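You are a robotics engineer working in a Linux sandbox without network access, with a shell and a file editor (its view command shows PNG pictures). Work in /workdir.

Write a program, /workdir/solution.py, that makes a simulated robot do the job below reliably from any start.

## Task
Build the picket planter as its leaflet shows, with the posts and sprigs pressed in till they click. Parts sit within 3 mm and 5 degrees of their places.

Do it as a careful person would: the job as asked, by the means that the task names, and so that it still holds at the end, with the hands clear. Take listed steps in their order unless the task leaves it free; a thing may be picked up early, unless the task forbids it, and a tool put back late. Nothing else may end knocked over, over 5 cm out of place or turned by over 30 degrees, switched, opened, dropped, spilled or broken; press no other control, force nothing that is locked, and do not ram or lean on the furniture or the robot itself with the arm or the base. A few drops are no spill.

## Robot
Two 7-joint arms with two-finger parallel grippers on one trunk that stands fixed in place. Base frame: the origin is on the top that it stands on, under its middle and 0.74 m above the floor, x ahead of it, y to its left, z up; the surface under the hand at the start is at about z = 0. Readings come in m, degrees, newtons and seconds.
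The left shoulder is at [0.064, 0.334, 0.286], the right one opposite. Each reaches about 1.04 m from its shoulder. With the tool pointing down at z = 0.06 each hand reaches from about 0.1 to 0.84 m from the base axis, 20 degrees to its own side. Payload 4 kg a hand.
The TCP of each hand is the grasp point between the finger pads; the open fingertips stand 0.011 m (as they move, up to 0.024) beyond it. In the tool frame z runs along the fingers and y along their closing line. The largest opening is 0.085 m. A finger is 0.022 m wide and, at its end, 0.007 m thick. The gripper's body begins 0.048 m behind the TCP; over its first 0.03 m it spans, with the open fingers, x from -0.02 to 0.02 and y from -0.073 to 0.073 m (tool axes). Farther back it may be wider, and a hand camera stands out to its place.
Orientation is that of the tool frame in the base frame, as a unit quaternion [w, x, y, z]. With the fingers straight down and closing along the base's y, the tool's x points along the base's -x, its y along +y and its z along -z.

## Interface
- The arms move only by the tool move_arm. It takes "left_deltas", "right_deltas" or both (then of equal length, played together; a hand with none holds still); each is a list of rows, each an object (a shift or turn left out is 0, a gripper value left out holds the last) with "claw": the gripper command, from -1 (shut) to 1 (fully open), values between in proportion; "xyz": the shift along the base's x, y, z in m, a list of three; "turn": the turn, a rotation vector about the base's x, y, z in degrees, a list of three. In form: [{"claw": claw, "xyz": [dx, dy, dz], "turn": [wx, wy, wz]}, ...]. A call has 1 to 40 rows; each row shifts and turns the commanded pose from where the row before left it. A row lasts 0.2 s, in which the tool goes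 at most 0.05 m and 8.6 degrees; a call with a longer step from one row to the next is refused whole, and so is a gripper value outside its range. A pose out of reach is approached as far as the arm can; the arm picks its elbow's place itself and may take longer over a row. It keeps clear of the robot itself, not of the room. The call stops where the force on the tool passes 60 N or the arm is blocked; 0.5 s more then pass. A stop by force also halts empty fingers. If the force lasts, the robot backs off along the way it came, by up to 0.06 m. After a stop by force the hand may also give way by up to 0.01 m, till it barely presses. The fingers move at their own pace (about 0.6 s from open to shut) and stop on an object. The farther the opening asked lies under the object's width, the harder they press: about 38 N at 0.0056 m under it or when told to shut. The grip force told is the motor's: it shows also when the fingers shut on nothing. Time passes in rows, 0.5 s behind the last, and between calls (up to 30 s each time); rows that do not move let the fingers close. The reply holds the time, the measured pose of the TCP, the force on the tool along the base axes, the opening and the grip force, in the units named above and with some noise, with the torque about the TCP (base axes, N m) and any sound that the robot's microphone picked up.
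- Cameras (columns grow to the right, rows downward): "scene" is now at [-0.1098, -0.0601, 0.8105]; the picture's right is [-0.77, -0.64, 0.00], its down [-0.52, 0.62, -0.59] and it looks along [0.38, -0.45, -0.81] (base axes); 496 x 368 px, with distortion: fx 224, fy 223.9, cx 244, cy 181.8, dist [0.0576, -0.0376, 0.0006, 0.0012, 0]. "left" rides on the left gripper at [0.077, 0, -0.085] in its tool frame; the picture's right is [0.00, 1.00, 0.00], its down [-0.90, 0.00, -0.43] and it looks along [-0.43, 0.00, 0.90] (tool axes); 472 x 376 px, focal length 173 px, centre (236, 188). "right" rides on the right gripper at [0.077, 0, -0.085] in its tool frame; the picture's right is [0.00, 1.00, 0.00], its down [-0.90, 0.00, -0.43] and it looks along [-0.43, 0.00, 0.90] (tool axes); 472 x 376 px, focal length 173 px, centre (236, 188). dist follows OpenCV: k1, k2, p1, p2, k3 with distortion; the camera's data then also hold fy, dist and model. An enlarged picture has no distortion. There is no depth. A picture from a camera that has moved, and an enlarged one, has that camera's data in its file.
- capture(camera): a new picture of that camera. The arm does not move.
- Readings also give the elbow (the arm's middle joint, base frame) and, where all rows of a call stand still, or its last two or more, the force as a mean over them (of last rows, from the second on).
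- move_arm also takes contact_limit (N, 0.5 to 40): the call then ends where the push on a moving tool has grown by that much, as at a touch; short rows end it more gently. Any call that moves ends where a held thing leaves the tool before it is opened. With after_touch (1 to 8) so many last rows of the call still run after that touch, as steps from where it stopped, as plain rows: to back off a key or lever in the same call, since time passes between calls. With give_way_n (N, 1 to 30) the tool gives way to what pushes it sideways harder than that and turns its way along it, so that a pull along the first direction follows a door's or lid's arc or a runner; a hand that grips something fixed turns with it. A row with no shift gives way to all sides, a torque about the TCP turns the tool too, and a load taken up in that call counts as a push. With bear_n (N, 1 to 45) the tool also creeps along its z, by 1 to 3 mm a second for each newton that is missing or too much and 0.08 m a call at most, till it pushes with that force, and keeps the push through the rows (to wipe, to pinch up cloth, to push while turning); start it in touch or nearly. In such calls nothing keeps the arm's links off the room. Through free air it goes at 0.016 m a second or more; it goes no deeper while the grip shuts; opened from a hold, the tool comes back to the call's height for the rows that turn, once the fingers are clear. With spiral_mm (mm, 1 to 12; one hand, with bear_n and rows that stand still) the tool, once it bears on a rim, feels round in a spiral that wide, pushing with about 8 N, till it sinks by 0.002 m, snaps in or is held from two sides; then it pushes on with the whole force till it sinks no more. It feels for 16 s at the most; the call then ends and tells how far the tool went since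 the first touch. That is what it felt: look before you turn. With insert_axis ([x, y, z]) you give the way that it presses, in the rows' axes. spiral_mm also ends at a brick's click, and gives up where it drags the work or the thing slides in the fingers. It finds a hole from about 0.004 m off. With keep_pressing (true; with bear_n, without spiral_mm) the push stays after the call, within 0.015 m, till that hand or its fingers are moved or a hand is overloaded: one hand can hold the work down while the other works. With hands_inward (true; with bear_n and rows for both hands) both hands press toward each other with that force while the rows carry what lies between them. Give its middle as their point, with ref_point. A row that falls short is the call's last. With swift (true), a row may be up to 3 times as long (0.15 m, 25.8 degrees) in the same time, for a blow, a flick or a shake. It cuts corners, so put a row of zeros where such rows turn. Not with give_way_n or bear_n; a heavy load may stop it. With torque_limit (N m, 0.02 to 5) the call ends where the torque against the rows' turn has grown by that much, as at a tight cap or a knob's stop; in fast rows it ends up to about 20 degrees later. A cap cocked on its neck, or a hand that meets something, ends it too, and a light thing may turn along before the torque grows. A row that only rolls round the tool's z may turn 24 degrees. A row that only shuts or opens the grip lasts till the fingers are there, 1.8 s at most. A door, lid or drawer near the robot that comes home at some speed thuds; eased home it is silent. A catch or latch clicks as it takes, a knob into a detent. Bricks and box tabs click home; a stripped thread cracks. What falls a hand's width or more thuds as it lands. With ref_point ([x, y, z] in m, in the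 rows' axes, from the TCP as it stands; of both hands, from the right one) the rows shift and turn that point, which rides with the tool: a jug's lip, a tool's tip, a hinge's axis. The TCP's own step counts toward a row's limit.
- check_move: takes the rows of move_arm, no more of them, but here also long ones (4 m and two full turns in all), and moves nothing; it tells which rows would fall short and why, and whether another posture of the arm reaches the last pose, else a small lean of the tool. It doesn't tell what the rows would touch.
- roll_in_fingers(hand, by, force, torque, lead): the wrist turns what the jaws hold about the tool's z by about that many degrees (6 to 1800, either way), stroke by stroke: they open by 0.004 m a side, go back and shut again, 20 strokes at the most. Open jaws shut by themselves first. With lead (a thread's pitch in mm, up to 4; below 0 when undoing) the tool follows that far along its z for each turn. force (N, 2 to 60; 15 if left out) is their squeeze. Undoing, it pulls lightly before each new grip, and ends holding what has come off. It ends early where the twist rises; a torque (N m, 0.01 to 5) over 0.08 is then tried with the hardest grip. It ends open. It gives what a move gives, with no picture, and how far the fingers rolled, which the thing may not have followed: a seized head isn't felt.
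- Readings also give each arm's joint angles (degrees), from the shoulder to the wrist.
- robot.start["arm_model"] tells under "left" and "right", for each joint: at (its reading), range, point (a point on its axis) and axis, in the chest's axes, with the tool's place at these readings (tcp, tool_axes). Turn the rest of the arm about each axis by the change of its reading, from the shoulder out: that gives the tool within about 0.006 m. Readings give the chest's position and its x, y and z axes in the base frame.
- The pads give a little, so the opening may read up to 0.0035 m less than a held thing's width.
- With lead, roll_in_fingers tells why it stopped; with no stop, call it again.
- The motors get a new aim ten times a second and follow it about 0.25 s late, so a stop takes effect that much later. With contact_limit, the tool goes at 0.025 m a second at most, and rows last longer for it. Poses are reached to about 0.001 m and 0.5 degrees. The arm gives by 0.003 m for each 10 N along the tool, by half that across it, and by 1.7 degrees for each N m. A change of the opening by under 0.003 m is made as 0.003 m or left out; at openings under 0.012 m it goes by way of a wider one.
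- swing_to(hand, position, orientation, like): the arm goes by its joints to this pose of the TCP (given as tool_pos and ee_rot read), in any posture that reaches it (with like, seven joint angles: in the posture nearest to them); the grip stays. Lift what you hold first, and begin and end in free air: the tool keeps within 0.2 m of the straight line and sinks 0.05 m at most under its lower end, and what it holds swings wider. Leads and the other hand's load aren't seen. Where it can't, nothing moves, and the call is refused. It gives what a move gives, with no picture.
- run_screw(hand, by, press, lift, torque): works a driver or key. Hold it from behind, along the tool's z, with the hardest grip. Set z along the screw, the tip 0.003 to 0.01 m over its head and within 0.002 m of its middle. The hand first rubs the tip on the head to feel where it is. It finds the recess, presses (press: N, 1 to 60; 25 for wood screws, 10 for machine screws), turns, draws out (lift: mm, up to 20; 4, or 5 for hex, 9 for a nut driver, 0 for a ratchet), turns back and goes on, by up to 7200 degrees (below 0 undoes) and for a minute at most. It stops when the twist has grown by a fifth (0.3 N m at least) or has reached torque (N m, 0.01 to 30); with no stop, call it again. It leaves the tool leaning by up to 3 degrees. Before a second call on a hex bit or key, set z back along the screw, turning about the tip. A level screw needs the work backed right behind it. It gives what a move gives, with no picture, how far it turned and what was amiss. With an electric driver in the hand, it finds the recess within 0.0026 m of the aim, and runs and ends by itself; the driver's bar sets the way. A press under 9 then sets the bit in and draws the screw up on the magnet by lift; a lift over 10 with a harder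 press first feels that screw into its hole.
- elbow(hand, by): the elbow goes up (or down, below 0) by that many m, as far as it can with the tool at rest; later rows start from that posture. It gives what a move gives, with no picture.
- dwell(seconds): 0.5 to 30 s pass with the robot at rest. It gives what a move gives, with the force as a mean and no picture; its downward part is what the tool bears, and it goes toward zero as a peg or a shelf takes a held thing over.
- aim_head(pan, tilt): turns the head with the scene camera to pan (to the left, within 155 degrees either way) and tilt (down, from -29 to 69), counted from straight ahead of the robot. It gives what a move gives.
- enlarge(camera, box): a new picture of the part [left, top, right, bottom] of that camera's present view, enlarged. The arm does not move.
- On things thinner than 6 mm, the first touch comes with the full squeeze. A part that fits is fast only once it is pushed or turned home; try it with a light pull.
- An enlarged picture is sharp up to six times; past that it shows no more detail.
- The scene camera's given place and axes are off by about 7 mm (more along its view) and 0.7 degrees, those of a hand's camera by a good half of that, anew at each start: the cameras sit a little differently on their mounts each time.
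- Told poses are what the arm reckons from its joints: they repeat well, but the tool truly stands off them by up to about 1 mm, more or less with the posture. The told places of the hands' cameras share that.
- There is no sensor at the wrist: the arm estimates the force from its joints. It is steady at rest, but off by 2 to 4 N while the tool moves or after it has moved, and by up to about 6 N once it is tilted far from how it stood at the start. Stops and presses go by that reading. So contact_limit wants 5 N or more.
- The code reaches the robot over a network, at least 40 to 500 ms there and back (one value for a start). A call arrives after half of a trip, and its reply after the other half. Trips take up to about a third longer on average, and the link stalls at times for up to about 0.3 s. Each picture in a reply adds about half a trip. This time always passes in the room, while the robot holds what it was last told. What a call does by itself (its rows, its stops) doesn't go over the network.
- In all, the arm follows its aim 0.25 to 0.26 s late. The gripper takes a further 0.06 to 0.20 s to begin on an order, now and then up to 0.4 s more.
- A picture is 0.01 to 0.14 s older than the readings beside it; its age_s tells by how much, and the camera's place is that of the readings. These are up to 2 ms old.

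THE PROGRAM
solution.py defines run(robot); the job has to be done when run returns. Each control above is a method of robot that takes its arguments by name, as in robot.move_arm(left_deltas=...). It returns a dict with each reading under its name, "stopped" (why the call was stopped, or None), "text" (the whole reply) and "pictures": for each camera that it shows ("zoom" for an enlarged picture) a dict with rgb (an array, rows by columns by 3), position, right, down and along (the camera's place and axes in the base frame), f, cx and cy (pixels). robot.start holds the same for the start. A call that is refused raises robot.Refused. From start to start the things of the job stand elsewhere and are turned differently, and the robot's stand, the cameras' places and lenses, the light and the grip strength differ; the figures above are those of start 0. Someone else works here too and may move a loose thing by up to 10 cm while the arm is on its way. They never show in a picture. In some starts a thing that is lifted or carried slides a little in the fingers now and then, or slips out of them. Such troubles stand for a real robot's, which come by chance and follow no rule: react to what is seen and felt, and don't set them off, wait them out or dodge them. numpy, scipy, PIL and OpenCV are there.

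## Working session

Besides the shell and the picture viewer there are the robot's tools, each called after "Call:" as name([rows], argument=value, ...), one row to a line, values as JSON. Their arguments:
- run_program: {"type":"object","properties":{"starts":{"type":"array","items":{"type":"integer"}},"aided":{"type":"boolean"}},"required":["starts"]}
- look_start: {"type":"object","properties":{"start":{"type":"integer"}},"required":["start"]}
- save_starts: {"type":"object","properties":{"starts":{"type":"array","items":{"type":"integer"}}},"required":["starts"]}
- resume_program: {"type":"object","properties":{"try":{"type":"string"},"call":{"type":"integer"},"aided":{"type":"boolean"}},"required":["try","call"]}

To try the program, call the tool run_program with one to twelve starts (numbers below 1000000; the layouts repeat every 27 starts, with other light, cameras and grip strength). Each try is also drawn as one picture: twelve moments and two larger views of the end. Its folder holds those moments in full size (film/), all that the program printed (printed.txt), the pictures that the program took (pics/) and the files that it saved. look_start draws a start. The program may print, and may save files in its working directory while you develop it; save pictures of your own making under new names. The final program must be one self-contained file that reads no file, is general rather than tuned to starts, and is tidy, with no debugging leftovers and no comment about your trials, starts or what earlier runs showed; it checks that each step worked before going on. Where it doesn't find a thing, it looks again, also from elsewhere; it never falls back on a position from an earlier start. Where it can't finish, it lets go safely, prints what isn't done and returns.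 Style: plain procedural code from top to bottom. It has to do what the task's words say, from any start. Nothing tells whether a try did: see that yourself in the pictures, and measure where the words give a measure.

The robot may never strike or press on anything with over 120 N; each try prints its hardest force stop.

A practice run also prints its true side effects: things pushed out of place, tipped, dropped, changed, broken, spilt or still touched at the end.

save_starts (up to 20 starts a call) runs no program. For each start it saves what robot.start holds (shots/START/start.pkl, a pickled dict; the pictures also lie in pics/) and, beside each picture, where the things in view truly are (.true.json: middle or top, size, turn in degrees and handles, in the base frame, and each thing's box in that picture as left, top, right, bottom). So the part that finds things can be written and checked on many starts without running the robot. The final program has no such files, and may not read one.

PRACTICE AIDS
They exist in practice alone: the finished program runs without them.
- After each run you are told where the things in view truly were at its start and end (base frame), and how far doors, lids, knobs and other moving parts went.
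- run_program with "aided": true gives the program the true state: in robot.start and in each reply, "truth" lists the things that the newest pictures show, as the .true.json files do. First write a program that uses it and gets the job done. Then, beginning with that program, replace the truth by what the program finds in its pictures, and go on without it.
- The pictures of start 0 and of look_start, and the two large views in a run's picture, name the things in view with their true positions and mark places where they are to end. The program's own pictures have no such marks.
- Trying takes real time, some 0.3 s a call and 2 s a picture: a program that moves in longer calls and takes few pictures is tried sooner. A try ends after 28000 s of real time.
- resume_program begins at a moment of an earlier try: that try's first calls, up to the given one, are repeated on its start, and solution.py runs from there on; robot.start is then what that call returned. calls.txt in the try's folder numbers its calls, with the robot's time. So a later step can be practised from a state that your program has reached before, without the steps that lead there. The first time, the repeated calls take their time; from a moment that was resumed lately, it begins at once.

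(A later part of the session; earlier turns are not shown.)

```bash
cd /workdir && head -20 parts/42_colour.py; cat parts/46_shapes.py parts/50_room.py
```

```text
# ---------------------------------------------------------------- finding things by colour
# Samples are rows of x, y, z (in a thing's own frame), colour and weight.

LEAF, FRUIT, WHITE, STEM, FOAM, WOOD, NO_STEM, NO_WHITE, HOLLOW = range(9)
WOOD_TINT = (0.23, 0.34)


def ramp(values, start, end):
    return np.clip((values - start) / (end - start), 0, 1)


def colour_masks(view):
    """For each colour, how much each pixel is like it. The table's wood tells the camera's colour cast."""
    if "colours" not in view:
        red, green, bright = tints(view["rgb"], 0.7)
        wood = is_wood(view["rgb"])
        if wood.mean() > 0.1:
            red = red - np.clip(np.median(red[wood]) - WOOD_TINT[0], -0.1, 0.1)


# ---------------------------------------------------------------- the kit
# Each part's frame has its origin at the foot and z along its length; the base's x runs through two ring holes.

PLATE_TOP, FOAM_TOP, CORNER, RING = 0.0185, 0.052, 0.072, 0.054
HOLES = [np.zeros(3)] + [RING * turn(Z, a) @ X for a in range(0, 360, 60)]
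POST_PEG, SPRIG_PEG = 0.014, 0.021
SPRIG_LEAVES = {"tall": 0.107, "blossom": 0.079, "short": 0.069}
HEAD = 0.076


def square(half, z, x=0.0, y=0.0):
    return np.array([(x + a * half, y + b * half, z) for a, b in ((-1, -1), (1, -1), (1, 1), (-1, 1))])


def outline(corners):
    return np.vstack([line_points(a, b) for a, b in zip(corners, np.roll(corners, 1, 0))])


def base_shape():
    marks = [circle_points(hole + FOAM_TOP * Z, 0.00465) for hole in HOLES]
    marks += [outline(square(0.005, PLATE_TOP, x, y)) for x, y, _ in square(CORNER, 0)]
    foam = np.vstack([square(0.0619, 0.0202), square(0.0619, FOAM_TOP - 0.0007), square(0.0612, FOAM_TOP)])
    return faceted_shape([corners_of((-0.084, -0.084, 0.0012), (0.084, 0.084, PLATE_TOP)), foam], marks)


def post_shape():
    rib = np.vstack([corners_of((0.0031, 0.0031, POST_PEG), (0.009, 0.009, 0.0932)), square(0.00177, 0.0972, 0.00723, 0.00723)])
    core = np.vstack([square(0.00455, POST_PEG), square(0.00455, 0.0971), [[0, 0, 0.1042]]])
    peg = np.vstack([square(0.0035, 0), square(0.005, 0.0015), square(0.005, POST_PEG)])
    return faceted_shape([core, peg] + [rib @ turn(Z, a) for a in range(0, 360, 90)])


def panel_shape():
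    pieces = [corners_of((-length, -thickness, low), (length, thickness, high))
              for low, high in ((0.003, 0.0204), (0.051, 0.0685)) for length, thickness in ((0.062, 0.004), (0.0665, 0.0023))]
    for x in (-0.04, 0, 0.04):
        pieces.append(np.vstack([corners_of((x - 0.0125, -0.0023, 0), (x + 0.0125, 0.0023, 0.0865)),
                                 [[x, -0.0023, 0.098], [x, 0.0023, 0.098]]]))
    return faceted_shape(pieces)


def drum(rows, sides=10):
    return np.vstack([circle_points(z * Z, radius, sides)[:, :3] for radius, z in rows])


def profile_through(corners):
    return [line_points((*a, 0), (*b, 0), 0.0006)[:, :2] for a, b in zip(corners, corners[1:]) if a[1] != b[1]]


def dome(radius, height, middle, lowest):
    angles = np.radians(np.arange(lowest, 90, 3))
    return np.column_stack([radius * np.cos(angles), middle + height * np.sin(angles)])


def bell_rim(height):
    angles = np.radians(np.arange(0, 360, 3))
    radii = 0.01456 + 0.00275 * np.cos(5 * angles)
    points = np.column_stack([radii * np.cos(angles), radii * np.sin(angles), np.full(len(angles), height)])
    return np.hstack([points, unit(np.roll(points, -1, 0) - np.roll(points, 1, 0))])


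def sprig_shape(kind):
    leaves, head = SPRIG_LEAVES[kind], SPRIG_LEAVES[kind] + HEAD
    stem = [(0.0011, 0), (0.0026, 0.003), (0.0026, SPRIG_PEG), (0.0068, SPRIG_PEG), (0.0068, 0.0255), (0.0032, 0.0305), (0.0028, leaves)]
    edges = [circle_points(z * Z, radius, 36) for radius, z in (stem[0], stem[3])]
    solid = [stem[:3], stem[3:6], stem[5:], [(0.003, leaves), (0.017, leaves + 0.022), (0.021, leaves + 0.055)]]
    if kind == "blossom":
        cup = [(0.0046, head - 0.0125), (0.0082, head - 0.009), (0.0104, head - 0.004)]
        crown = [np.vstack(profile_through(cup)), dome(0.0089, 0.0061, head + 0.0031, -9)]
        edges.append(bell_rim(head + 0.0102))
        solid += [cup + [(0.0105, head + 0.002)], [(0.013, head + 0.001), (0.013, head + 0.002)]]
    else:
        crown = [dome(0.0158, 0.014, head, -78)]
        solid.append(crown[0][::4])
    return {"pieces": [planes_of(drum(np.multiply(rows, [0.92, 1]))) for rows in solid], "edges": np.vstack(edges),
            "turned": profile_through(stem) + crown}


def along_z(heights, radius=0.0):
    """Points on the z axis at these heights, or four around it at each."""
    return np.array([turn(Z, a) @ [radius, 0, z] for z in heights for a in range(0, 360 if radius else 1, 90)])


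def sprig_model(kind):
    leaves, head = SPRIG_LEAVES[kind], SPRIG_LEAVES[kind] + HEAD
    samples = [samples_of(STEM, 1.2, along_z(np.linspace(0.004, leaves - 0.005, 12))),
               samples_of(STEM, 0.3, along_z([0.024], 0.0035)), samples_of(NO_STEM, 0.15, along_z([-0.007, -0.012])),
               samples_of(LEAF, 0.6, along_z(leaves + np.array([0.01, 0.02, 0.03]))),
               samples_of(LEAF, 0.6, along_z(leaves + np.array([0.028, 0.043]), 0.011)),
               samples_of(WHITE if kind == "blossom" else FRUIT, 1.2, np.vstack([along_z([head + 0.002], 0.009), along_z([head + 0.008])]))]
    balls = [ball_row(0.004 * Z, leaves * Z, 0.0045, 11), ball_row(0.024 * Z, 0.024 * Z, 0.007, 1)] \
        + [ball_row((leaves + z) * Z, (leaves + z) * Z, r, 1) for z, r in ((0.014, 0.012), (0.031, 0.02), (0.047, 0.024), (HEAD, 0.016))]
    balls = np.vstack(balls)
    solids = [rod(0.002 * Z, leaves * Z, 0.003)] + [box(pose(b[:3]), (0, 0, 0), b[3]) for b in balls[-5:]]
    return {"shape": sprig_shape(kind), "samples": np.vstack(samples), "balls": balls, "solids": solids,
            "turns": range(0, 360, 15), "middle": (leaves + 0.035) * Z, "top": head + (0.01 if kind == "blossom" else 0.014)}


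def post_model():
    return {"shape": post_shape(), "samples": samples_of(WHITE, 1, along_z(np.linspace(0.03, 0.095, 5), 0.004)),
            "balls": np.vstack([ball_row(0.024 * Z, 0.092 * Z, 0.0115, 7), ball_row(0.005 * Z, 0.01 * Z, 0.005, 2)]),
            "solids": [slab((-0.009, -0.009, POST_PEG), (0.009, 0.009, 0.1)), rod(0.005 * Z, 0.1 * Z, 0.004)],
            "turns": range(0, 360, 90), "middle": 0.055 * Z, "top": 0.1042,
            "lying": np.vstack([samples_of(WHITE, 1, along_z(np.linspace(0.006, 0.094, 12))),
                                samples_of(NO_WHITE, 0.7, [(x, 0, z) for x in (-0.018, 0.018) for z in (0.02, 0.05, 0.08)]
                                           + [(0, 0, -0.008), (0, 0, 0.11), (-0.011, 0, 0.004), (0.011, 0, 0.004)])])}


def panel_model():
    spots = [(x, 0, z) for x in (-0.04, 0, 0.04) for z in (0.035, 0.06, 0.08, 0.092)] + [(x, 0, 0.06) for x in (-0.06, -0.02, 0.02, 0.06)]
    balls = [ball_row((-0.06, 0, z), (0.06, 0, z), 0.007, 7) for z in (0.007, 0.033, 0.061)] + [ball_row((-0.042, 0, 0.088), (0.042, 0, 0.088), 0.009, 5)]
    return {"shape": panel_shape(), "samples": samples_of(WHITE, 1, spots), "balls": np.vstack(balls),
            "solids": [slab((-0.0665, -0.004, 0), (0.0665, 0.004, 0.0685)), slab((-0.0525, -0.0023, 0), (0.0525, 0.0023, 0.095))],
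            "turns": (0, 180), "middle": 0.05 * Z, "top": 0.098,
            "lying": np.vstack([samples_of(WHITE, 1, spots + [(x, 0, 0.012) for x in np.linspace(-0.06, 0.06, 7)]),
                                samples_of(NO_WHITE, 0.7, [(x, 0, z) for x in (-0.061, -0.02, 0.02, 0.061) for z in (0.036, 0.078, 0.092)]
                                           + [(x, 0, -0.007) for x in (-0.04, 0, 0.04)])])}


def base_model():
    foam = np.vstack([square(half, FOAM_TOP) @ turn(Z, a) for half, a in ((0.018, 0), (0.056, 0), (0.022, 45))])
    rim = np.vstack([outline(square(0.079, PLATE_TOP))[::26, :3]])
    return {"shape": base_shape(), "samples": np.vstack([samples_of(FOAM, 1, foam), samples_of(WHITE, 1, rim)]),
            "solids": [slab((-0.084, -0.084, 0), (0.084, 0.084, PLATE_TOP)), slab((-0.062, -0.062, 0), (0.062, 0.062, FOAM_TOP))]}


def rack_model():
    board = [(x, y, 0.004) for x in (-0.078, -0.025, 0.025, 0.075, 0.12) for y in (-0.076, 0.076)]
    return {"shape": faceted_shape([corners_of((-0.125, -0.082, 0), (0.125, 0.082, 0.004)), corners_of((-0.125, -0.082, 0), (-0.085, 0.082, 0.02))]),
            "samples": samples_of(WOOD, 3, board + [(x, 0, 0.004) for x in (-0.025, 0.025, 0.075)]),
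            "solids": [slab((-0.125, -0.082, 0), (0.125, 0.082, 0.004)), slab((-0.125, -0.082, 0), (-0.085, 0.082, 0.02))]
            + [slab((x - 0.014, -0.06, 0), (x + 0.014, 0.06, 0.018)) for x in (-0.05, 0, 0.05, 0.1)]}


def holder_model():
    holes = np.array([(0.035 * k, 0.035 - 0.07 * (k % 2), 0.028) for k in range(-3, 4)])
    low, high = (-0.125, -0.06, 0), (0.125, 0.06, 0.028)
    return {"shape": faceted_shape([corners_of(low, high)], [circle_points(hole, 0.0042) for hole in holes]), "solids": [slab(low, high)],
            "samples": np.vstack([samples_of(HOLLOW, 1, holes), samples_of(WOOD, 0.4, holes * [1, -1, 1])])}


def leaflet_model():
    face = [(z * 0.36, y, z) for z in (0.004, 0.012) for y in np.linspace(-0.2, 0.2, 9)]
    sides = [(z * 0.36, y, z) for z in (0.01, 0.03, 0.05) for y in (-0.205, 0.205)]
    table = [(x, y, 0) for x in (-0.004, -0.015) for y in np.linspace(-0.2, 0.2, 9)] + [(0.01, y, 0) for y in (-0.23, -0.216, 0.216, 0.23)]
    return {"samples": np.vstack([samples_of(WHITE, 1, face + sides), samples_of(WOOD, 1, table)]),
            "solids": [box(turned(Y, 19) @ pose((0.05, 0, 0.155)), (0.052, 0.215, 0.16)), slab((0.1, -0.215, 0), (0.3, 0.215, 0.29))]}


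SLOTS = [("post", pose((-0.105, y, 0.006))) for y in (-0.063, -0.021, 0.021, 0.063)] \
    + [("panel", pose((x, 0, 0.004), turn(Z, 90))) for x in (-0.05, 0, 0.05, 0.1)]
PLACES = [("post", pose(corner)) for corner in square(CORNER, PLATE_TOP - POST_PEG)] \
    + [("panel", turned(Z, a) @ pose((0, CORNER, PLATE_TOP))) for a in range(0, 360, 90)] \
    + [(kind, pose(HOLES[k] + (FOAM_TOP - SPRIG_PEG) * Z)) for kind, holes in (("tall", [0]), ("blossom", [1, 4]), ("short", [2, 3, 5, 6])) for k in holes]
MODELS = {"base": base_model(), "rack": rack_model(), "holder": holder_model(), "leaflet": leaflet_model(),
          "post": post_model(), "panel": panel_model(), **{kind: sprig_model(kind) for kind in SPRIG_LEAVES}}

# ---------------------------------------------------------------- the room

POLE = [rod((0.0, 0, 0.06), (-0.14, 0, 0.78), 0.028), rod((-0.125, -0.02, 0.81), (-0.125, -0.02, 0.81), 0.11),
        slab((-0.08, -0.03, 0), (0.088, 0.03, 0.068)), rod((0, 0, 0), (0, 0, 0.01), 0.048)]
PARKED = {"left": np.array([0.0, -28, 0, 75, 0, 85, 100]), "right": np.array([0.0, -28, 0, 75, 0, 85, -100])}


def table_grid(xs, ys, height=0.0):
    return np.stack([*np.meshgrid(xs, ys, indexing="ij"), np.full((len(xs), len(ys)), height)], -1)


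def is_wood(rgb):
    red, green, _ = tints(rgb)
    return (red > 0.11) & (red < 0.6) & (green > 0.17) & (red + green > 0.38)


def table_edge(view):
    """The y of the table's right edge, beside which the wall stands."""
    xs, ys = np.arange(-0.1, 0.72, 0.005), np.arange(0.0, -1.3, -0.005)
    wood = ndimage.binary_opening(is_wood(sample(view["rgb"], project(view, table_grid(xs, ys)))), np.ones((3, 3)))
    columns = np.flatnonzero(wood.sum(0) > 8)
    return ys[columns.max()] if len(columns) > 30 else None


def obstacles(job, spared=None, give=0.0):
    """The table, then everything else but the arms, what they hold and the spared part. Lying sprigs count as thinner by `give`."""
    solids = [slab((-1, -2, -1), (2, 2, 0)), slab((-2, -3, -1), (2, job["edge"] - 0.012, 2)), slab((job["far"] + 0.012, -2, -1), (2, 2, 2))] + POLE
    if job["leaflet"] is None:
        return solids + [slab((-0.1, -2, 0), (2, 2, 0.225)), slab((0.57, -2, 0), (2, 2, 0.3))]
    solids += [slab((0.05, job["border"], 0), (2, 2, 0.11)), slab((0.05, job["border"] + 0.12, 0), (2, 2, 0.18)),
               box(pose((0.52, job["leaflet"][1, 3] + 1.3, 0), turn(Y, 19)) @ pose((0.1, 0, 0.16)), (0.1, 1, 0.2))]
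    for name in ("base", "rack", "holder", "leaflet"):
        if job[name] is not None:
            solids += placed_solids(job[name], MODELS[name]["solids"])
    for part in job["loose"] + built_parts(job):
        if part is not spared:
            soft = give * (part["kind"] in SPRIG_LEAVES and not is_upright(part))
            solids += [(frame, half, radius - soft) for frame, half, radius in part_solids(part)]
    return solids


def keep_out(job):
    """The room that the finished planter takes."""
    return box(job["base"], (0.095, 0.095, 0.25))


def built_parts(job):
    return [{"kind": PLACES[k][0], "frame": job["base"] @ PLACES[k][1]} for k in job["built"]]


def park(job, hand):
    if np.abs(joint_angles(job, hand) - PARKED[hand])[:6].max() > 5:
        swing(job, hand, [np.append(PARKED[hand][:6], np.clip(joint_angles(job, hand)[6], -150, 150))])



def joined_shape(name, parts):
    """A thing with the parts that stand in it (kinds and frames in its own frame) as one shape."""
    pieces, edges = list(MODELS[name]["shape"]["pieces"]), [MODELS[name]["shape"]["edges"]]
    for kind, frame in parts:
        shape = MODELS[kind]["shape"]
        pieces += placed_pieces(frame, shape["pieces"])
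        if kind not in SPRIG_LEAVES:
            edges.append(np.hstack([carry(frame, shape["edges"][:, :3]), shape["edges"][:, 3:] @ frame[:3, :3].T]))
    return {"pieces": pieces, "edges": np.vstack(edges), "turned": []}


def planter_shape(job):
    return joined_shape("base", [PLACES[place] for place in job["built"]])
```

```bash
cd /workdir && cat parts/52_find.py parts/54_survey.py
```

```text
def work_grid(job, step, height):
    return table_grid(np.arange(-0.1, 0.66, step), np.arange(job["edge"] - 0.02, job["edge"] + 0.82, step), height)


def best_frames(views, frames, samples, count):
    scores = np.concatenate([colour_scores(views, chunk, samples) for chunk in np.array_split(frames, len(frames) // 2000 + 1)])
    return frames[np.argsort(-scores)[:count]]


def flat_frames(places, yaws):
    return np.array([pose(place, rot) for rot in spin_matrices(Z, np.radians(yaws)) for place in places])


def find_base(job, views):
    """The base's frame, or None."""
    grid, base = work_grid(job, 0.005, FOAM_TOP), MODELS["base"]
    foam = ndimage.uniform_filter(colour_votes(views, grid, FOAM), 21)
    fits = []
    for place in peaks(grid, foam, 0.4, 0.1, 2):
        frame = best_frames(views, flat_frames([place * [1, 1, 0]], range(0, 90, 5)), base["samples"], 1)[0]
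        frame, _ = climb(lambda frames: colour_scores(views, frames, base["samples"]), frame, (20, 20, 0, 0, 0, 12))
        near = sorted(views, key=lambda view: -colour_scores([view], frame, base["samples"]))[:3]
        fits += [fit_shape(base["shape"], frame @ turned(Z, a), near, (8, 8, 3, 0, 0, 4)) for a in (0, 90)]
    frame, share = max(fits, key=lambda fit: fit[1], default=(None, 0))
    return levelled(frame) if share > 0.25 else None


def levelled(frame, height=0.0):
    return pose([*frame[:2, 3], height], turn(Z, heading(frame[:3, 0])))


def pose_error(frame, other):
    """Shift (m) and turn (rad) from one frame to another, in the first one's axes."""
    between = inverse(frame) @ other
    return np.concatenate([between[:3, 3], Rotation.from_matrix(between[:3, :3]).as_rotvec()])


def calibrate(job, views):
    """Works out from views of the base how the hands' cameras truly sit, and where the base is."""
    sightings = []
    for view in views:
        frame, _ = fit_shape(MODELS["base"]["shape"], job["base"], [view], (14, 14, 14, 1, 1, 3))
        frame, share = fit_shape(MODELS["base"]["shape"], frame, [view], (3, 3, 3, 1.5, 1.5, 1), tries=100)
        if share > 0.5:
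            sightings.append((view, inverse(view["frame"]) @ frame))

    def unpack(values):
        mounts = {hand: nudged(np.eye(4), values[3 + 6 * k:9 + 6 * k]) for k, hand in enumerate(HANDS)}
        return nudged(job["base"], np.array([values[0], values[1], 0, 0, 0, values[2]])), mounts

    def misses(values):
        base, mounts = unpack(values)
        errors = [pose_error(base, view["told"] @ mounts[view["camera"]] @ seen) / in_steps((0.5, 0.5, 0.5, 0.2, 0.2, 0.15))
                  for view, seen in sightings]
        return np.concatenate(errors + [values[3:] / np.tile(in_steps((3, 3, 3, 0.4, 0.4, 0.4)), 2)])

    solution = least_squares(misses, np.zeros(15), x_scale=1e-3)
    job["base"], mounts = unpack(solution.x)
    job["mount_error"].update(mounts)
    return all(any(view["camera"] == hand for view, _ in sightings) for hand in HANDS)


def find_table(job, views):
    """The table's right and far edges; a wall stands just beyond each."""
    xs, ys = np.arange(0.0, 0.9, 0.002), np.arange(job["edge"] - 0.1, job["edge"] + 0.35, 0.002)
    wood = ndimage.binary_opening(colour_votes(views, table_grid(xs, ys), WOOD) > 0.7, np.ones((5, 5)))
    return ys[wood.sum(0) > 25].min(), xs[wood.sum(1) > 25].max()


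def best_fit(views, frames, samples, spread, starts=4):
    """The best of these frames by colour, refined, and its score."""
    return max((climb(lambda tried: colour_scores(views, tried, samples), frame, spread) for frame in best_frames(views, frames, samples, starts)),
               key=lambda fit: fit[1])


def find_leaflet(job, views):
    places = table_grid(np.arange(0.45, job["far"], 0.01), job["edge"] + np.arange(0.2, 0.7, 0.02)).reshape(-1, 3)
    frame, score = best_fit(views, flat_frames(places, range(-16, 17, 4)), MODELS["leaflet"]["samples"], (8, 20, 0, 0, 0, 3), 2)
    return frame if score > 0.6 else None


def find_holder(job, views):
    grid, holder = work_grid(job, 0.002, 0.028), MODELS["holder"]
    holes = peaks(grid, colour_votes(views, grid, HOLLOW) * ndimage.uniform_filter(colour_votes(views, grid, WOOD), 15) ** 3, 0.25, 0.02, 14)
    if not holes:
        return None
    frames = np.concatenate([flat_frames(holes, range(0, 360, 2)) @ pose(-hole) for hole in holder["samples"][:7, :3]])
    frame, share = max((fit_shape(holder["shape"], frame, views, (4, 4, 0, 0, 0, 2), tries=200) for frame in best_frames(views, frames, holder["samples"], 6)),
                       key=lambda fit: fit[1])
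    return frame if share > 0.3 else None


def placed_samples(frame, samples):
    return np.column_stack([carry(frame, samples[:, :3]), samples[:, 3:]])


def find_rack(job, views, slots):
    """The rack's frame, found by the parts in these of its slots, or None."""
    samples = np.vstack([MODELS["rack"]["samples"]] + [placed_samples(slot, MODELS[kind]["samples"])[::2] * [1, 1, 1, 1, 2] for kind, slot in slots])
    grid = work_grid(job, 0.003, 0.07)
    white = colour_votes(views, grid, WHITE) ** 2
    slender = (white - ndimage.grey_opening(white, 12)) * (np.linalg.norm(grid - job["base"][:3, 3], axis=-1) > 0.14)
    around = table_grid(np.arange(-0.07, 0.071, 0.01), np.arange(-0.07, 0.071, 0.01)).reshape(-1, 3)
    places = peaks(grid, ndimage.uniform_filter(slender, 55), 0, 0.15, 2)
    frames = np.concatenate([flat_frames(around + place * [1, 1, 0], range(0, 360, 6)) for place in places])
    frame, score = best_fit(views, frames, samples, (10, 10, 0, 0, 0, 6), 8)
    return frame if score > 0.65 else None


def sunk(kind, frames):
    """How far a part would reach below the table top in each of these frames."""
    balls = place_balls(frames, MODELS[kind]["balls"])
    return np.maximum(0, (0.7 * balls[..., 3] - balls[..., 2]).max(-1))


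def without(views, kind, frame):
    """The views with this part blanked out."""
    balls = place_balls(frame, MODELS[kind]["balls"] * [1, 1, 1, 1.1])
    for view in views:
        colour_masks(view)
    return [dict(view, free_range=np.where(free_range(view, balls) < 9, 0, view["free_range"])) for view in views]


def lying_score(views, kind, frames):
    return colour_scores(views, frames, MODELS[kind]["samples"]) - 25 * sunk(kind, frames)


def lying_sprig(views, kind, place):
    """The best frame by colour for a sprig that lies with its leaves near this place."""
    middle = MODELS[kind]["middle"]
    ways = [turn(Z, a) @ turn(Y, tilt) for tilt in (70, 82, 91, 103) for a in range(0, 360, 7)]
    frames = np.array([pose(place, way) @ pose(shift * Z - middle) for way in ways for shift in (-0.012, 0, 0.012)])
    frame = frames[lying_score(views, kind, frames).argmax()]
    for spread in ((12, 12, 10, 10, 10, 0), (4, 4, 4, 3, 3, 0)):
        frame, _ = climb(lambda tried: lying_score(views, kind, tried), frame, spread, middle, 120)
    return frame


def standing_score(views, kind, frame):
    """How well the views show a sprig standing there; from above, its stem is hidden."""
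    head = SPRIG_LEAVES[kind] + HEAD
    crown = samples_of(WHITE, 1, along_z([head + 0.008], 0.0125)) if kind == "blossom" else samples_of(FRUIT, 1, along_z([head], 0.009))
    leaves = samples_of(LEAF, 1, along_z(SPRIG_LEAVES[kind] + np.array([0.025, 0.04]), 0.014))
    return min(colour_scores(views, frame, crown), colour_scores(views, frame, leaves) + 0.25)


def leafy_places(job, views, count):
    grid = np.stack([work_grid(job, 0.006, height) for height in np.arange(0.02, 0.085, 0.008)], 2)
    leafy = ndimage.uniform_filter(colour_votes(views, grid, LEAF), (4, 4, 1)) - grid[..., 2]
    places, leafy = grid[leafy > 0.45], leafy[leafy > 0.45]
    outside = gaps(np.column_stack([places, 0 * leafy]), placed_solids(job["leaflet"], MODELS["leaflet"]["solids"])) > 0
    return peaks(places[outside], leafy[outside], 0.45, 0.028, count)


def find_sprigs(job, views, wanted):
    """The sprigs of the wanted kinds that the views show, as (kind, frame)."""
    found, wanted = [], list(wanted)
    holes = [] if job["holder"] is None else carry(job["holder"], MODELS["holder"]["samples"][:7, :3])
    guesses = [(kind, pose(hole - SPRIG_PEG * Z)) for hole in holes for kind in set(wanted)]
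    while guesses and wanted:
        kind, frame = max((guess for guess in guesses if guess[0] in wanted), key=lambda guess: standing_score(views, *guess))
        if standing_score(views, kind, frame) < 0.66:
            break
        found.append((kind, frame))
        wanted.remove(kind)
        views = without(views, kind, frame)
    lying, left_over = [], views
    for _ in range(3):
        if len(lying) == len(wanted):
            break
        guesses = [(kind, lying_sprig(left_over, kind, place)) for place in leafy_places(job, left_over, 2 * (len(wanted) - len(lying)))
                   for kind in set(wanted)]
        for least in (0.8, 0.7, 0.6, 0.5):
            count = len(lying)
            while True:
                heads = [kind == "blossom" for kind, _ in lying]
                open_guesses = [guess for guess in guesses if heads.count(guess[0] == "blossom") < sum((kind == "blossom") == (guess[0] == "blossom") for kind in wanted)]
                best = max(open_guesses, key=lambda guess: lying_score(left_over, *guess), default=None)
                if best is None or lying_score(left_over, *best) < least:
                    break
                lying.append(best)
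                left_over = without(left_over, *best)
            if len(lying) > count:
                break
    return found + sort_by_length(views, lying, wanted)


def fit_part(views, kind, frame, spread, basis, tries=500):
    """Like fit_shape; the basis's z runs along the part. A blossom's five lobes are tried all round."""
    if kind != "blossom":
        return fit_shape(MODELS[kind]["shape"], frame, views, (*spread[:5], 0 if kind in SPRIG_LEAVES else spread[5]), basis, tries=tries)
    return max((fit_shape(MODELS[kind]["shape"], frame @ turned(Z, spin), views, (*spread[:5], 13), basis, tries=tries) for spin in (0, -24, 24)),
               key=lambda fit: fit[1])


def fit_share(kind, frame, view):
    """The share of a part's edges that one view shows where this frame has them."""
    return fit_shape(MODELS[kind]["shape"], frame, [view], (1, 1, 1, 0.5, 0.5, 0.5), frame @ pose(MODELS[kind]["middle"]), tries=30)[1]


def fit_sprig(views, kind, frame, spread=(5, 5, 5, 2, 2)):
    return fit_part(views, kind, frame, spread, frame @ pose(MODELS[kind]["middle"]))


def as_other_kind(kind, frame, other):
    return frame @ pose((SPRIG_LEAVES[kind] - SPRIG_LEAVES[other]) * Z)


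def sort_by_length(views, sprigs, wanted):
    """Fits the sprigs' outlines, and tells the tall one from the short ones."""
    fits = []
    for kind, frame in sprigs:
        fits.append({})
        for other in ["blossom"] if kind == "blossom" else sorted(set(wanted) - {"blossom"}):
            start, _ = climb(lambda tried: lying_score(views, other, tried), as_other_kind(kind, frame, other), (4, 4, 4, 4, 4, 0), MODELS[other]["middle"])
            fitted, share = fit_sprig(views, other, start)
            fits[-1][other] = fitted, share + lying_score(views, other, fitted)
    leads = [fit["tall"][1] - fit.get("short", (0, 0))[1] if "tall" in fit else -9 for fit in fits]
    all_there = sum("tall" in fit for fit in fits) > wanted.count("short")
    tall = int(np.argmax(leads)) if fits and (max(leads) > 0 or all_there) else None
    kinds = ["tall" if k == tall else "blossom" if "blossom" in fit else "short" for k, fit in enumerate(fits)]
    return [(kind, fit[kind][0]) for kind, fit in zip(kinds, fits)]


def lying_white_part(job, views, kind, known):
    """The frame of a post or panel that lies somewhere apart from the known solids, or None."""
    model = MODELS[kind]

    def score(frames):
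        balls = place_balls(frames, model["balls"][::3] * [1, 1, 1, 0.5])
        return colour_scores(views, frames, model["lying"]) + 20 * np.minimum(gaps(balls, known, 0.001).min(-1), 0)

    grid = np.stack([work_grid(job, 0.005, height) for height in (0.007, 0.025, 0.045, 0.065)], 2)
    white = ndimage.uniform_filter(colour_votes(views, grid, WHITE), (3, 3, 1)) - grid[..., 2]
    places, white = grid[white > 0.55], white[white > 0.55]
    apart = gaps(np.column_stack([places, 0 * white]), known) > 0
    ways = [turn(Z, a) @ turn(X, 90 + tilt) @ turn(Z, roll) for a in range(0, 360, 12) for tilt in (-50, -25, 0, 25) for roll in (-30, 0, 30)]
    guesses = []
    for place in peaks(places[apart], white[apart], 0.55, 0.035, 16):
        frames = np.array([pose(place, way) @ pose(shift * Z - model["middle"]) for way in ways for shift in (-0.025, 0, 0.025)])
        guesses.append(climb(score, frames[score(frames).argmax()], (22, 8, 15, 12, 15, 15), model["middle"], 150))
    fits = []
    for frame, _ in sorted(guesses, key=lambda guess: -guess[1])[:3]:
        frame, _ = climb(score, frame, (8, 8, 8, 8, 8, 15), model["middle"])
        spread = (4, 4, 5, 5, 3, 10 if kind == "panel" else 45)
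        frame, share = fit_shape(model["shape"], frame, views, spread, frame @ pose(model["middle"]))
        fits.append((share + score(frame), frame))
    worth, frame = max(fits, key=lambda fit: fit[0], default=(0, None))
    return frame if worth > 1.0 else None


# ---------------------------------------------------------------- taking stock

OVERVIEW = [(0.45, 0.54), (0.47, 0.18), (0.28, 0.12), (0.08, 0.14), (0.1, 0.5), (0.28, 0.4)]


def new_job(robot):
    start = robot.start
    job = {"robot": robot, "readings": {key: value for key, value in start.items() if key.startswith(HANDS)},
           "arms": {hand: read_arm(start["arm_model"][hand], np.array(start["chest position"])) for hand in HANDS},
           "mount_error": {camera: np.eye(4) for camera in (*HANDS, "scene")}, "held": dict.fromkeys(HANDS), "rng": np.random.default_rng(0),
           "far": 0.685, "base": None, "rack": None, "holder": None, "leaflet": None, "loose": [], "built": [], "failed": [], "clicked": False}
    job["aim"] = {hand: tool_pose(job, hand) for hand in HANDS}
    job["edge"] = table_edge(make_view(job, "scene", start["pictures"]["scene"])) + 0.02
    return job


def overview(job, slant=0):
    """Pictures from above, by the right hand's camera, that together cover the work area."""
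    park(job, "left")
    views = []
    for x, y in OVERVIEW:
        centre = (x, job["edge"] + y - 0.02, 0.02)
        swing(job, "right", [joints for _, joints in outlooks(job, "right", patch(centre, 0.17), 0.42, slant=slant)[:5]])
        views.append(close_up(job, "right", patch(centre, 0.23)))
    return views


def base_views(job):
    views = []
    for hand in ("right", "left"):
        park(job, OTHER[hand])
        for _ in range(3):
            own = [view for view in views if view["camera"] == hand]
            views.append(look_at(job, hand, patch(carry(job["base"], 0.04 * Z), 0.105), 0.33, unlike=own, slant=15))
    return views


def first_survey(job):
    views = overview(job)
    job["base"] = find_base(job, views)
    calibrate(job, base_views(job))
    for view in views:
        view["frame"] = view["told"] @ job["mount_error"][view["camera"]]
    job["edge"], job["far"] = find_table(job, views)
    job["leaflet"] = find_leaflet(job, views)
    job["holder"] = find_holder(job, views)
    job["rack"] = find_rack(job, views, SLOTS)
    job["border"] = job["rack"][1, 3] + 0.105
    job["loose"] = [{"kind": kind, "frame": job["rack"] @ slot, "slot": slot} for kind, slot in SLOTS]
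    job["loose"] += [{"kind": kind, "frame": frame} for kind, frame in find_sprigs(job, views, [kind for kind, _ in PLACES[8:]])]


def missing_kinds(job):
    """The kinds of the parts that are neither built in, nor held, nor at a known place."""
    kinds = [kind for place, (kind, _) in enumerate(PLACES) if place not in job["built"]]
    for part in job["loose"] + [held for held in job["held"].values() if held]:
        kinds.remove(part["kind"])
    return kinds


def find_again(job, views, name, parts):
    """The frame of a thing with these parts in it, where it was or else near there; None if it isn't seen."""
    shape, before = joined_shape(name, parts), job[name]
    near = sorted(views, key=lambda view: -lookup(view, patch(before[:3, 3], 0.14))[2].sum())[:4]
    samples = np.vstack([MODELS[name]["samples"]] + [placed_samples(frame, MODELS[kind]["samples"]) * [1, 1, 1, 1, 0.4] for kind, frame in parts])
    steps = table_grid(np.arange(-0.13, 0.131, 0.01), np.arange(-0.13, 0.131, 0.01)).reshape(-1, 3)
    guess, _ = best_fit(views, before @ flat_frames(steps, range(-42, 43, 6)), samples[::2], (8, 8, 0, 0, 0, 5), 3)
    stayed, moved = (fit_shape(shape, start, near, (9, 9, 1, 0, 0, 5)) for start in (before, guess))
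    frame, share = moved if moved[1] > stayed[1] + 0.05 else stayed
    return levelled(frame) if share > 0.25 else None


def filled_slots(job, views):
    """The parts that stand in the rack."""
    parts = []
    for kind, slot in SLOTS:
        frame = job["rack"] @ slot
        if colour_scores(views, frame, MODELS[kind]["samples"]) > 0.6:
            parts.append({"kind": kind, "frame": frame, "slot": slot})
    return parts


def take_stock(job, views):
    """Finds everything anew."""
    find_planter_again(job, views)
    holder = find_holder(job, views)
    job["holder"] = job["holder"] if holder is None else holder
    job["loose"] = [part for part in job["loose"] if "slot" in part]
    if job["loose"]:
        rack = find_rack(job, views, [(part["kind"], part["slot"]) for part in job["loose"]])
        job["rack"] = job["rack"] if rack is None else rack
    for part in job["loose"]:
        part["frame"] = job["rack"] @ part["slot"]
    for part in built_parts(job) + job["loose"]:
        views = without(views, part["kind"], part["frame"])
    for kind, frame in find_sprigs(job, views, [kind for kind in missing_kinds(job) if kind in SPRIG_LEAVES]):
        job["loose"].append({"kind": kind, "frame": frame})
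        views = without(views, kind, frame)
    for kind in [kind for kind in missing_kinds(job)[::-1] if kind not in SPRIG_LEAVES]:
        frame = lying_white_part(job, views, kind, obstacles(job))
        if frame is not None:
            job["loose"].append({"kind": kind, "frame": frame})
            views = without(views, kind, frame)


def survey_again(job):
    """Looks over the table again, and once more from other sides if a part is still missing."""
    views = overview(job)
    take_stock(job, views)
    if missing_kinds(job):
        take_stock(job, views + overview(job, 30))
```

```bash
cd /workdir && cat parts/60_plan.py
```

```text
# ---------------------------------------------------------------- planning grasps
# A grasp holds the tool's pose in the part's frame. Only "final" grasps can put a part into the planter.

def grasp_at(pinch, rot, width, depth, cost, zone, final=False, margin=0.012):
    """Fingers that close to `width` round the pinch point, their tips `depth` beyond it."""
    tool = pose(np.subtract(pinch, (fingertip(width) - depth) * rot[:, 2]), rot)
    return {"tool": tool, "pinch": np.array(pinch), "width": width, "open": width + margin, "cost": cost, "zone": zone, "final": final}


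def leaning(lean, sideways=0):
    """The tool's axes when it points at the part's foot, leaning about its closing line."""
    return turn(Y, lean) @ DOWN @ turn(X, sideways)


def lean_cost(lean):
    return (lean / 45) ** 2 + 0.4 * (lean > 0)


def sprig_grasps(kind):
    head, width, depth = SPRIG_LEAVES[kind] + HEAD, 0.031, 0.007
    if kind == "blossom":
        head, width, depth = head + 0.005, 0.029, 0.009
    grasps = []
    for lean, sideways in [(a, 0) for a in range(-120, 121, 12)] + [(a, b) for a in range(-36, 1, 12) for b in (-12, 12)]:
        rot, sine, final = leaning(lean, sideways), np.sin(np.radians(lean)), -48 <= lean <= 0
        cost = 0.7 * lean_cost(lean) + abs(sideways) / 30 if final else 0.2
        grasps.append(grasp_at(head * Z + 0.004 * sine * rot[:, 0], rot, width, depth + 0.003 * abs(sine), cost, "top", final, 0.014))
    for height in sorted({0.048, SPRIG_LEAVES[kind] - 0.021}):
        for lean in (75, 90, 105, 120, 135, 150):
            grasps += [grasp_at(height * Z, leaning(side * lean), 0.006, 0.008, abs(lean - 95) / 150, "low", margin=0.02) for side in (-1, 1)]
    for lean in (-135, -120, -105, -90, -75, 75, 90, 105, 120, 135):
        grasps += [grasp_at(height * Z, leaning(lean), 0.006, 0.0055, 0.6 + (height < SPRIG_PEG) / 2, "low", margin=0.008)
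                   for height in (0.009, 0.044, SPRIG_LEAVES[kind] - 0.014)]
    grasps += [grasp_at(head * Z, leaning(side * lean), width, 0.005, 0.6, "top", margin=0.008) for lean in range(45, 121, 15) for side in (-1, 1)]
    return grasps


def post_grasps():
    grasps = [grasp_at(0.085 * Z, leaning(lean), 0.018, 0.016, lean_cost(lean), "top", True, 0.01) for lean in range(-40, 31, 10)]
    for lean in (60, 75, 90, 105, 120):
        grasps += [grasp_at(height * Z, leaning(side * angle), 0.018, 0.007, abs(lean - 90) / 100, zone)
                   for side in (-1, 1) for height, zone, angle in ((0.082, "top", lean - 15), (0.03, "low", lean + 15))]
    return grasps


def panel_grasps():
    grasps = [grasp_at((x * np.sign(lean), 0, 0.061), leaning(lean), 0.008, 0.011, lean_cost(lean) + 8 * x, "top", True, 0.012)
              for lean in range(-40, 31, 10) for x in ((0, 0.02, 0.036) if abs(lean) > 15 else (0,))]
    grasps += [grasp_at((0, 0, 0.012), leaning(lean), 0.008, 0.01, 0.1, "low") for lean in (150, 180, 210)]
    for lean in (-25, -12, 0, 12, 25):
        for roll in (0, 180):
            rot = turn(X, lean) @ np.column_stack([Z, X, Y]) @ turn(Z, roll)
            grasps += [grasp_at((0, 0, height), rot, 0.025, 0.0022 - abs(lean) / 9000, 0.1 + abs(lean) / 25, "flat", margin=0.007) for height in (0.036, 0.082)]
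    return grasps


def hand_balls(width):
    return np.vstack([WRIST_BALLS, finger_balls(width)])


def clear_of_part(kind, grasp):
    """Whether the open hand stays off the part; the panel's solids don't show the gaps between its pickets."""
    return grasp["zone"] == "flat" or gaps(place_balls(grasp["tool"], hand_balls(grasp["open"])), MODELS[kind]["solids"]).min() > 0.001


GRASPS = {kind: [grasp for grasp in grasps if clear_of_part(kind, grasp)] for kind, grasps in
          {"post": post_grasps(), "panel": panel_grasps(), **{kind: sprig_grasps(kind) for kind in SPRIG_LEAVES}}.items()}


def backed(tool, distance):
    return shifted(tool, -distance * tool[:3, 2])


def turns_of(kind):
    return np.array([turned(Z, angle) for angle in MODELS[kind]["turns"]])


def parked_solids(job, hand):
    return arm_solids(job["arms"][hand], PARKED[hand], rough_finger_balls(FULL_OPENING))


def best_option(job, hand, tools, width, way_of, solids, costs=0.0, least_gap=0.001):
    """Among the tool poses, the cheapest at which the fingers have room and the arm can go the way that belongs to it."""
    arm = job["arms"][hand]
    span = np.linalg.norm(tools[:, :3, 3] - 0.3095 * tools[:, :3, 2] - arm["points"][1], axis=1)
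    stations = np.stack([tools @ pose(-back * Z) for back in (0, 0.015, 0.04)], 1)
    room = gaps(place_balls(stations, hand_balls(width)), solids + column(arm), 0.01).min((1, 2))
    costs = costs + 0.7 * (1 - room / 0.01) ** 2 + 0.2 * np.abs(span - 0.47) / 0.25
    best = None
    for k in [k for k in np.argsort(costs) if room[k] > least_gap and 0.23 < span[k] < 0.74][:8]:
        if best is not None and costs[k] > best["cost"] - 0.15:
            break
        way = way_of(tools[k])
        joints, merit = rate_postures(arm, way, solids + parked_solids(job, OTHER[hand]))
        if len(joints) and (best is None or costs[k] + 0.8 * (1 - merit[0]) < best["cost"]):
            best = {"hand": hand, "tool": tools[k], "way": way, "cost": costs[k] + 0.8 * (1 - merit[0])}
    return best


def cheapest(options):
    return min(filter(None, options), key=lambda option: option["cost"], default=None)


def is_upright(part):
    return part["frame"][2, 2] > 0.95


def lift_for(part):
    return 0.11 if part["kind"] in ("post", "panel") else 0.06 if is_upright(part) else 0.09


def pick_option(job, hand, part, grasp, solids):
    tools = part["frame"] @ turns_of(part["kind"]) @ grasp["tool"]
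    costs = 2.5 * tools[:, 2, 1] ** 2
    for tried in job["failed"]:
        costs += 1.5 * np.exp(-(np.linalg.norm(tools[:, :3, 3] - tried[:3, 3], axis=1) / 0.02) ** 2)
    option = best_option(job, hand, tools, grasp["open"], lambda tool: [backed(tool, 0.07), tool, shifted(tool, lift_for(part) * Z)], solids, costs)
    return option and dict(option, grasp=grasp)


def hover_shift(job, place):
    """From a part's place to where it is held while the camera looks."""
    kind, frame = PLACES[place]
    if kind in ("post", "panel"):
        return (0.06 if kind == "post" else 0.108) * Z
    return 0.1 * Z + 0.35 * job["base"][:3, :3] @ (frame[:3, 3] * [1, 1, 0])


def place_option(job, hand, place, grasp, solids, grip=None):
    kind, frame = PLACES[place]
    tools = job["base"] @ frame @ turns_of(kind) @ (grasp["tool"] if grip is None else inverse(grip))
    option = best_option(job, hand, tools, grasp["open"] - 0.005,
                         lambda tool: [shifted(tool, hover_shift(job, place)), shifted(tool, -0.008 * Z), backed(tool, 0.05)], solids)
    return option and dict(option, grasp=grasp)


def press_option(job, place):
    """How the tips of shut fingers can press on the top of a part."""
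    kind, frame = PLACES[place]
    pinch = MODELS[kind]["top"] * Z + 0.0035 * Y
    leans = np.array([0, -15, -30])
    tools = np.concatenate([job["base"] @ frame @ turned(Z, spin) @ [grasp_at(pinch, leaning(lean), 0, 0, 0, "top")["tool"] for lean in leans]
                            for spin in range(0, 360, 30)])
    solids = obstacles(dict(job, built=[other for other in job["built"] if other != place]))
    options = [best_option(job, hand, tools, 0, lambda tool: [shifted(tool, 0.05 * Z), shifted(tool, -0.004 * Z)], solids, np.tile(lean_cost(leans), 12))
               for hand in HANDS]
    return cheapest(options)


def rest_option(job, hand):
    """How the held part can be laid, as flat as may be, on a free spot of the table."""
    held, rng, solids = job["held"][hand], job["rng"], obstacles(job)
    model, count = MODELS[held["kind"]], 2500
    others = solids[1:] + [keep_out(job)] + column(job["arms"]["right"]) + column(job["arms"]["left"])
    for tilt in (88, 60, 30, 0):
        frames = np.tile(np.eye(4), (count, 1, 1))
        frames[:, :3, :3] = spin_matrices(Z, rng.uniform(0, 2 * np.pi, count)) @ turn(X, tilt)
        spots = rng.uniform((0.05, job["edge"] + 0.05, 0), (job["far"] - 0.08, job["border"], 0), (count, 3))
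        frames[:, :3, 3] = spots - frames[:, :3, :3] @ model["middle"]
        frames[:, 2, 3] -= (carry(frames[0], model["balls"][:, :3])[:, 2] - model["balls"][:, 3]).min()
        room = gaps(place_balls(frames, model["balls"]), others).min(1)
        costs = 2 * (1 - room / 0.05) ** 2 + 1.5 * np.linalg.norm(spots - (0.35, job["edge"] + 0.4, 0), axis=1)
        best = [k for k in np.argsort(costs) if room[k] > 0.008][:60]
        tools = (frames[best, None] @ turns_of(held["kind"]) @ inverse(held["grip"])).reshape(-1, 4, 4)
        costs = np.repeat(costs[best], len(model["turns"])) + 0.5 * (1 + tools[:, 2, 2]) + 2.5 * tools[:, 2, 1] ** 2
        option = best and best_option(job, hand, tools, held["grasp"]["open"], lambda tool: [shifted(tool, 0.09 * Z), tool, backed(tool, 0.07)], solids, costs)
        if option:
            return option
    return None


def hand_gaps(kind, tool, width, grasp):
    """For each turn of the part, the room between a hand that holds it and one that comes for the grasp."""
    holder = place_balls(tool, hand_balls(width + 0.012))
    comer = place_balls(np.stack([turns_of(kind) @ backed(grasp["tool"], back) for back in (0, 0.03)], 1), hand_balls(grasp["open"]))
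    comer = comer.reshape(len(comer), -1, 4)
    return np.array([(cdist(balls[:, :3], holder[:, :3]) - balls[:, 3:] - holder[:, 3]).min() for balls in comer])


def can_pass(kind, held, grasp):
    return held["zone"] != grasp["zone"] and hand_gaps(kind, held["tool"], held["width"], grasp).max() > 0.006


def passes_between(kind, start, end):
    """The hands and grasps by which a part gets from one option's hold to another's; None if there is no such chain."""
    if start["hand"] != end["hand"]:
        return [end] if can_pass(kind, start["grasp"], end["grasp"]) else None
    if start["grasp"] is end["grasp"]:
        return []
    for middle in sorted(GRASPS[kind], key=lambda grasp: grasp["cost"]):
        if can_pass(kind, start["grasp"], middle) and can_pass(kind, middle, end["grasp"]):
            return [{"hand": OTHER[start["hand"]], "grasp": middle}, end]
    return None


def pick_cost(grasp):
    return 0.2 if grasp["final"] else grasp["cost"]


def best_route(kind, starts, ends):
    """The cheapest way from one of the holds in `starts` to one in `ends`, as (cost, start, passes, end), or None."""
    routes = []
    for start, end in itertools.product(starts, ends):
        same_hand, same_grasp = start["hand"] == end["hand"], start["grasp"] is end["grasp"]
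        extra = 0 if same_hand and same_grasp else (1.8 if same_hand else 1.1) + pick_cost(start["grasp"])
        routes.append((start["cost"] + end["cost"] + end["grasp"]["cost"] + extra, start, end))
    for cost, start, end in sorted(routes, key=lambda route: route[0])[:60]:
        passes = passes_between(kind, start, end)
        if passes is not None:
            return cost, start, passes, end
    return None


def pick_options(job, part, give):
    solids = obstacles(job, part, give)
    grasps = [grasp for grasp in GRASPS[part["kind"]] if grasp["zone"] == "top" or not is_upright(part)]
    return [option for hand in HANDS for grasp in grasps if (option := pick_option(job, hand, part, grasp, solids))]


def place_options(job, place, spared=None):
    solids = obstacles(job, spared)
    grasps = [grasp for grasp in GRASPS[PLACES[place][0]] if grasp["final"]]
    return [option for hand in HANDS for grasp in grasps if (option := place_option(job, hand, place, grasp, solids))]


def plan_pass(job, giver, grasp):
    """A meeting in free air at which the other hand can take the held part with this grasp.

    Gives the posture of the giving arm, the part's frame and the pose of the taking tool."""
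    taker, held, rng = OTHER[giver], job["held"][giver], job["rng"]
    room = hand_gaps(held["kind"], inverse(held["grip"]), held["grasp"]["width"], grasp)
    turns = turns_of(held["kind"])[room > min(0.02, room.max() - 0.002)]
    count = 6000
    frames = np.tile(np.eye(4), (count, 1, 1))
    frames[:, :3, :3] = Rotation.random(count, rng).as_matrix()
    middle = np.clip(job["edge"] + 0.35, -0.22, 0)
    places = rng.uniform((0.3, middle - 0.08, 0.22), (0.45, middle + 0.08, 0.4), (count, 3))
    frames[:, :3, 3] = places - frames[:, :3, :3] @ MODELS[held["kind"]]["middle"]
    tools = {giver: frames @ inverse(held["grip"]), taker: frames @ turns[rng.integers(len(turns), size=count)] @ grasp["tool"]}
    wrists = {hand: tool[:, :3, 3] - 0.33 * tool[:, :3, 2] for hand, tool in tools.items()}
    costs = places[:, 2] + np.maximum(0, 0.4 - (wrists["left"] - wrists["right"])[:, 1]) * 3
    for hand, wrist in wrists.items():
        span = np.linalg.norm(wrist - job["arms"][hand]["points"][1], axis=1)
        costs += (np.maximum(0, np.abs(span - 0.46) - 0.1) + np.maximum(0, 0.33 - wrist[:, 2]) + np.maximum(0, job["edge"] + 0.12 - wrist[:, 1])) * 6
    costs += np.degrees(Rotation.from_matrix(tools[giver][:, :3, :3] @ tool_pose(job, giver)[:3, :3].T).magnitude()) / 900
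    solids, meetings = obstacles(job), []
    for k in np.argsort(costs)[:80]:
        give, take = tools[giver][k], tools[taker][k]
        give_joints, give_merit = rate_postures(job["arms"][giver], [give, backed(give, 0.07)], solids + parked_solids(job, taker), carried_balls(job, giver))
        if len(give_joints):
            best = np.argmin(np.abs(give_joints - joint_angles(job, giver)).sum(1) / 1500 - give_merit)
            giving = arm_solids(job["arms"][giver], give_joints[best], rough_finger_balls(held["grasp"]["open"]))
            take_joints, take_merit = rate_postures(job["arms"][taker], [backed(take, 0.07), take], solids + giving)
            if len(take_joints):
                meetings.append((costs[k] - give_merit[best] - take_merit[0], give_joints[best], frames[k], take))
        if len(meetings) == 8:
            break
    if not meetings:
        raise Trouble(f"the hands found no place to pass the {held['kind']}")
    return min(meetings, key=lambda meeting: meeting[0])[1:]


# ---------------------------------------------------------------- choosing what to pick up

def part_gap(part, solids, lift=0.0):
    return gaps(place_balls(shifted(part["frame"], lift * Z), MODELS[part["kind"]]["balls"]), solids, 0.1).min()


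def part_solids(part):
    return placed_solids(part["frame"], MODELS[part["kind"]]["solids"])


def is_covered(job, part):
    """Whether another loose part lies on this one."""
    solids = [solid for other in job["loose"] if other is not part and not is_upright(other) for solid in part_solids(other)]
    return min(part_gap(part, solids, lift) for lift in (0.015, 0.03, 0.045)) < min(part_gap(part, solids), 0) - 0.004


def in_the_way(job):
    """The loose parts that lie where others are to go."""
    solids = [solid for place, (kind, frame) in enumerate(PLACES) if place not in job["built"]
              for solid in part_solids({"kind": kind, "frame": job["base"] @ frame})]
    return [part for part in job["loose"] if part_gap(part, solids) < 0.004]


def neighbours(job, parts):
    solids = [solid for part in parts for solid in part_solids(part)]
    return [other for other in job["loose"] if not is_upright(other) and all(other is not part for part in parts) and part_gap(other, solids) < 0.025]


def best_pick(job, part, ends, gives):
    """The best way to pick a part up, with its way into the planter in mind if `ends` are given.

    Where there is no other way, the fingers may brush lying sprigs aside, by one of the `gives` (m)."""
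    for level, give in enumerate(gives):
        starts = pick_options(job, part, give)
        route = best_route(part["kind"], starts, ends) if ends else None
        pick = dict(route[1], cost=route[0]) if route else cheapest([dict(start, cost=start["cost"] + pick_cost(start["grasp"]) + 3) for start in starts])
        if pick:
            return dict(pick, part=part, frame=part["frame"], ends=ends, give=give, cost=pick["cost"] + level)
    return None


def choose_pick(job, place):
    """What to pick up next: a part that is in the way, one for this place, or one that hems those in."""
    kind = PLACES[place][0]
    blocking, wanted = in_the_way(job), [part for part in job["loose"] if part["kind"] == kind]
    ends = place_options(job, place)
    for gives in ((0, 0.004), (0.004, 0.03)):
        for parts in (blocking, neighbours(job, blocking), wanted, neighbours(job, wanted)):
            pick = cheapest(best_pick(job, part, ends if part["kind"] == kind else [], gives)
                            for part in parts if gives[0] or not is_covered(job, part))
            if pick:
                return pick
    raise Trouble(f"no {kind} can be reached" if wanted else f"no {kind} was found")
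```

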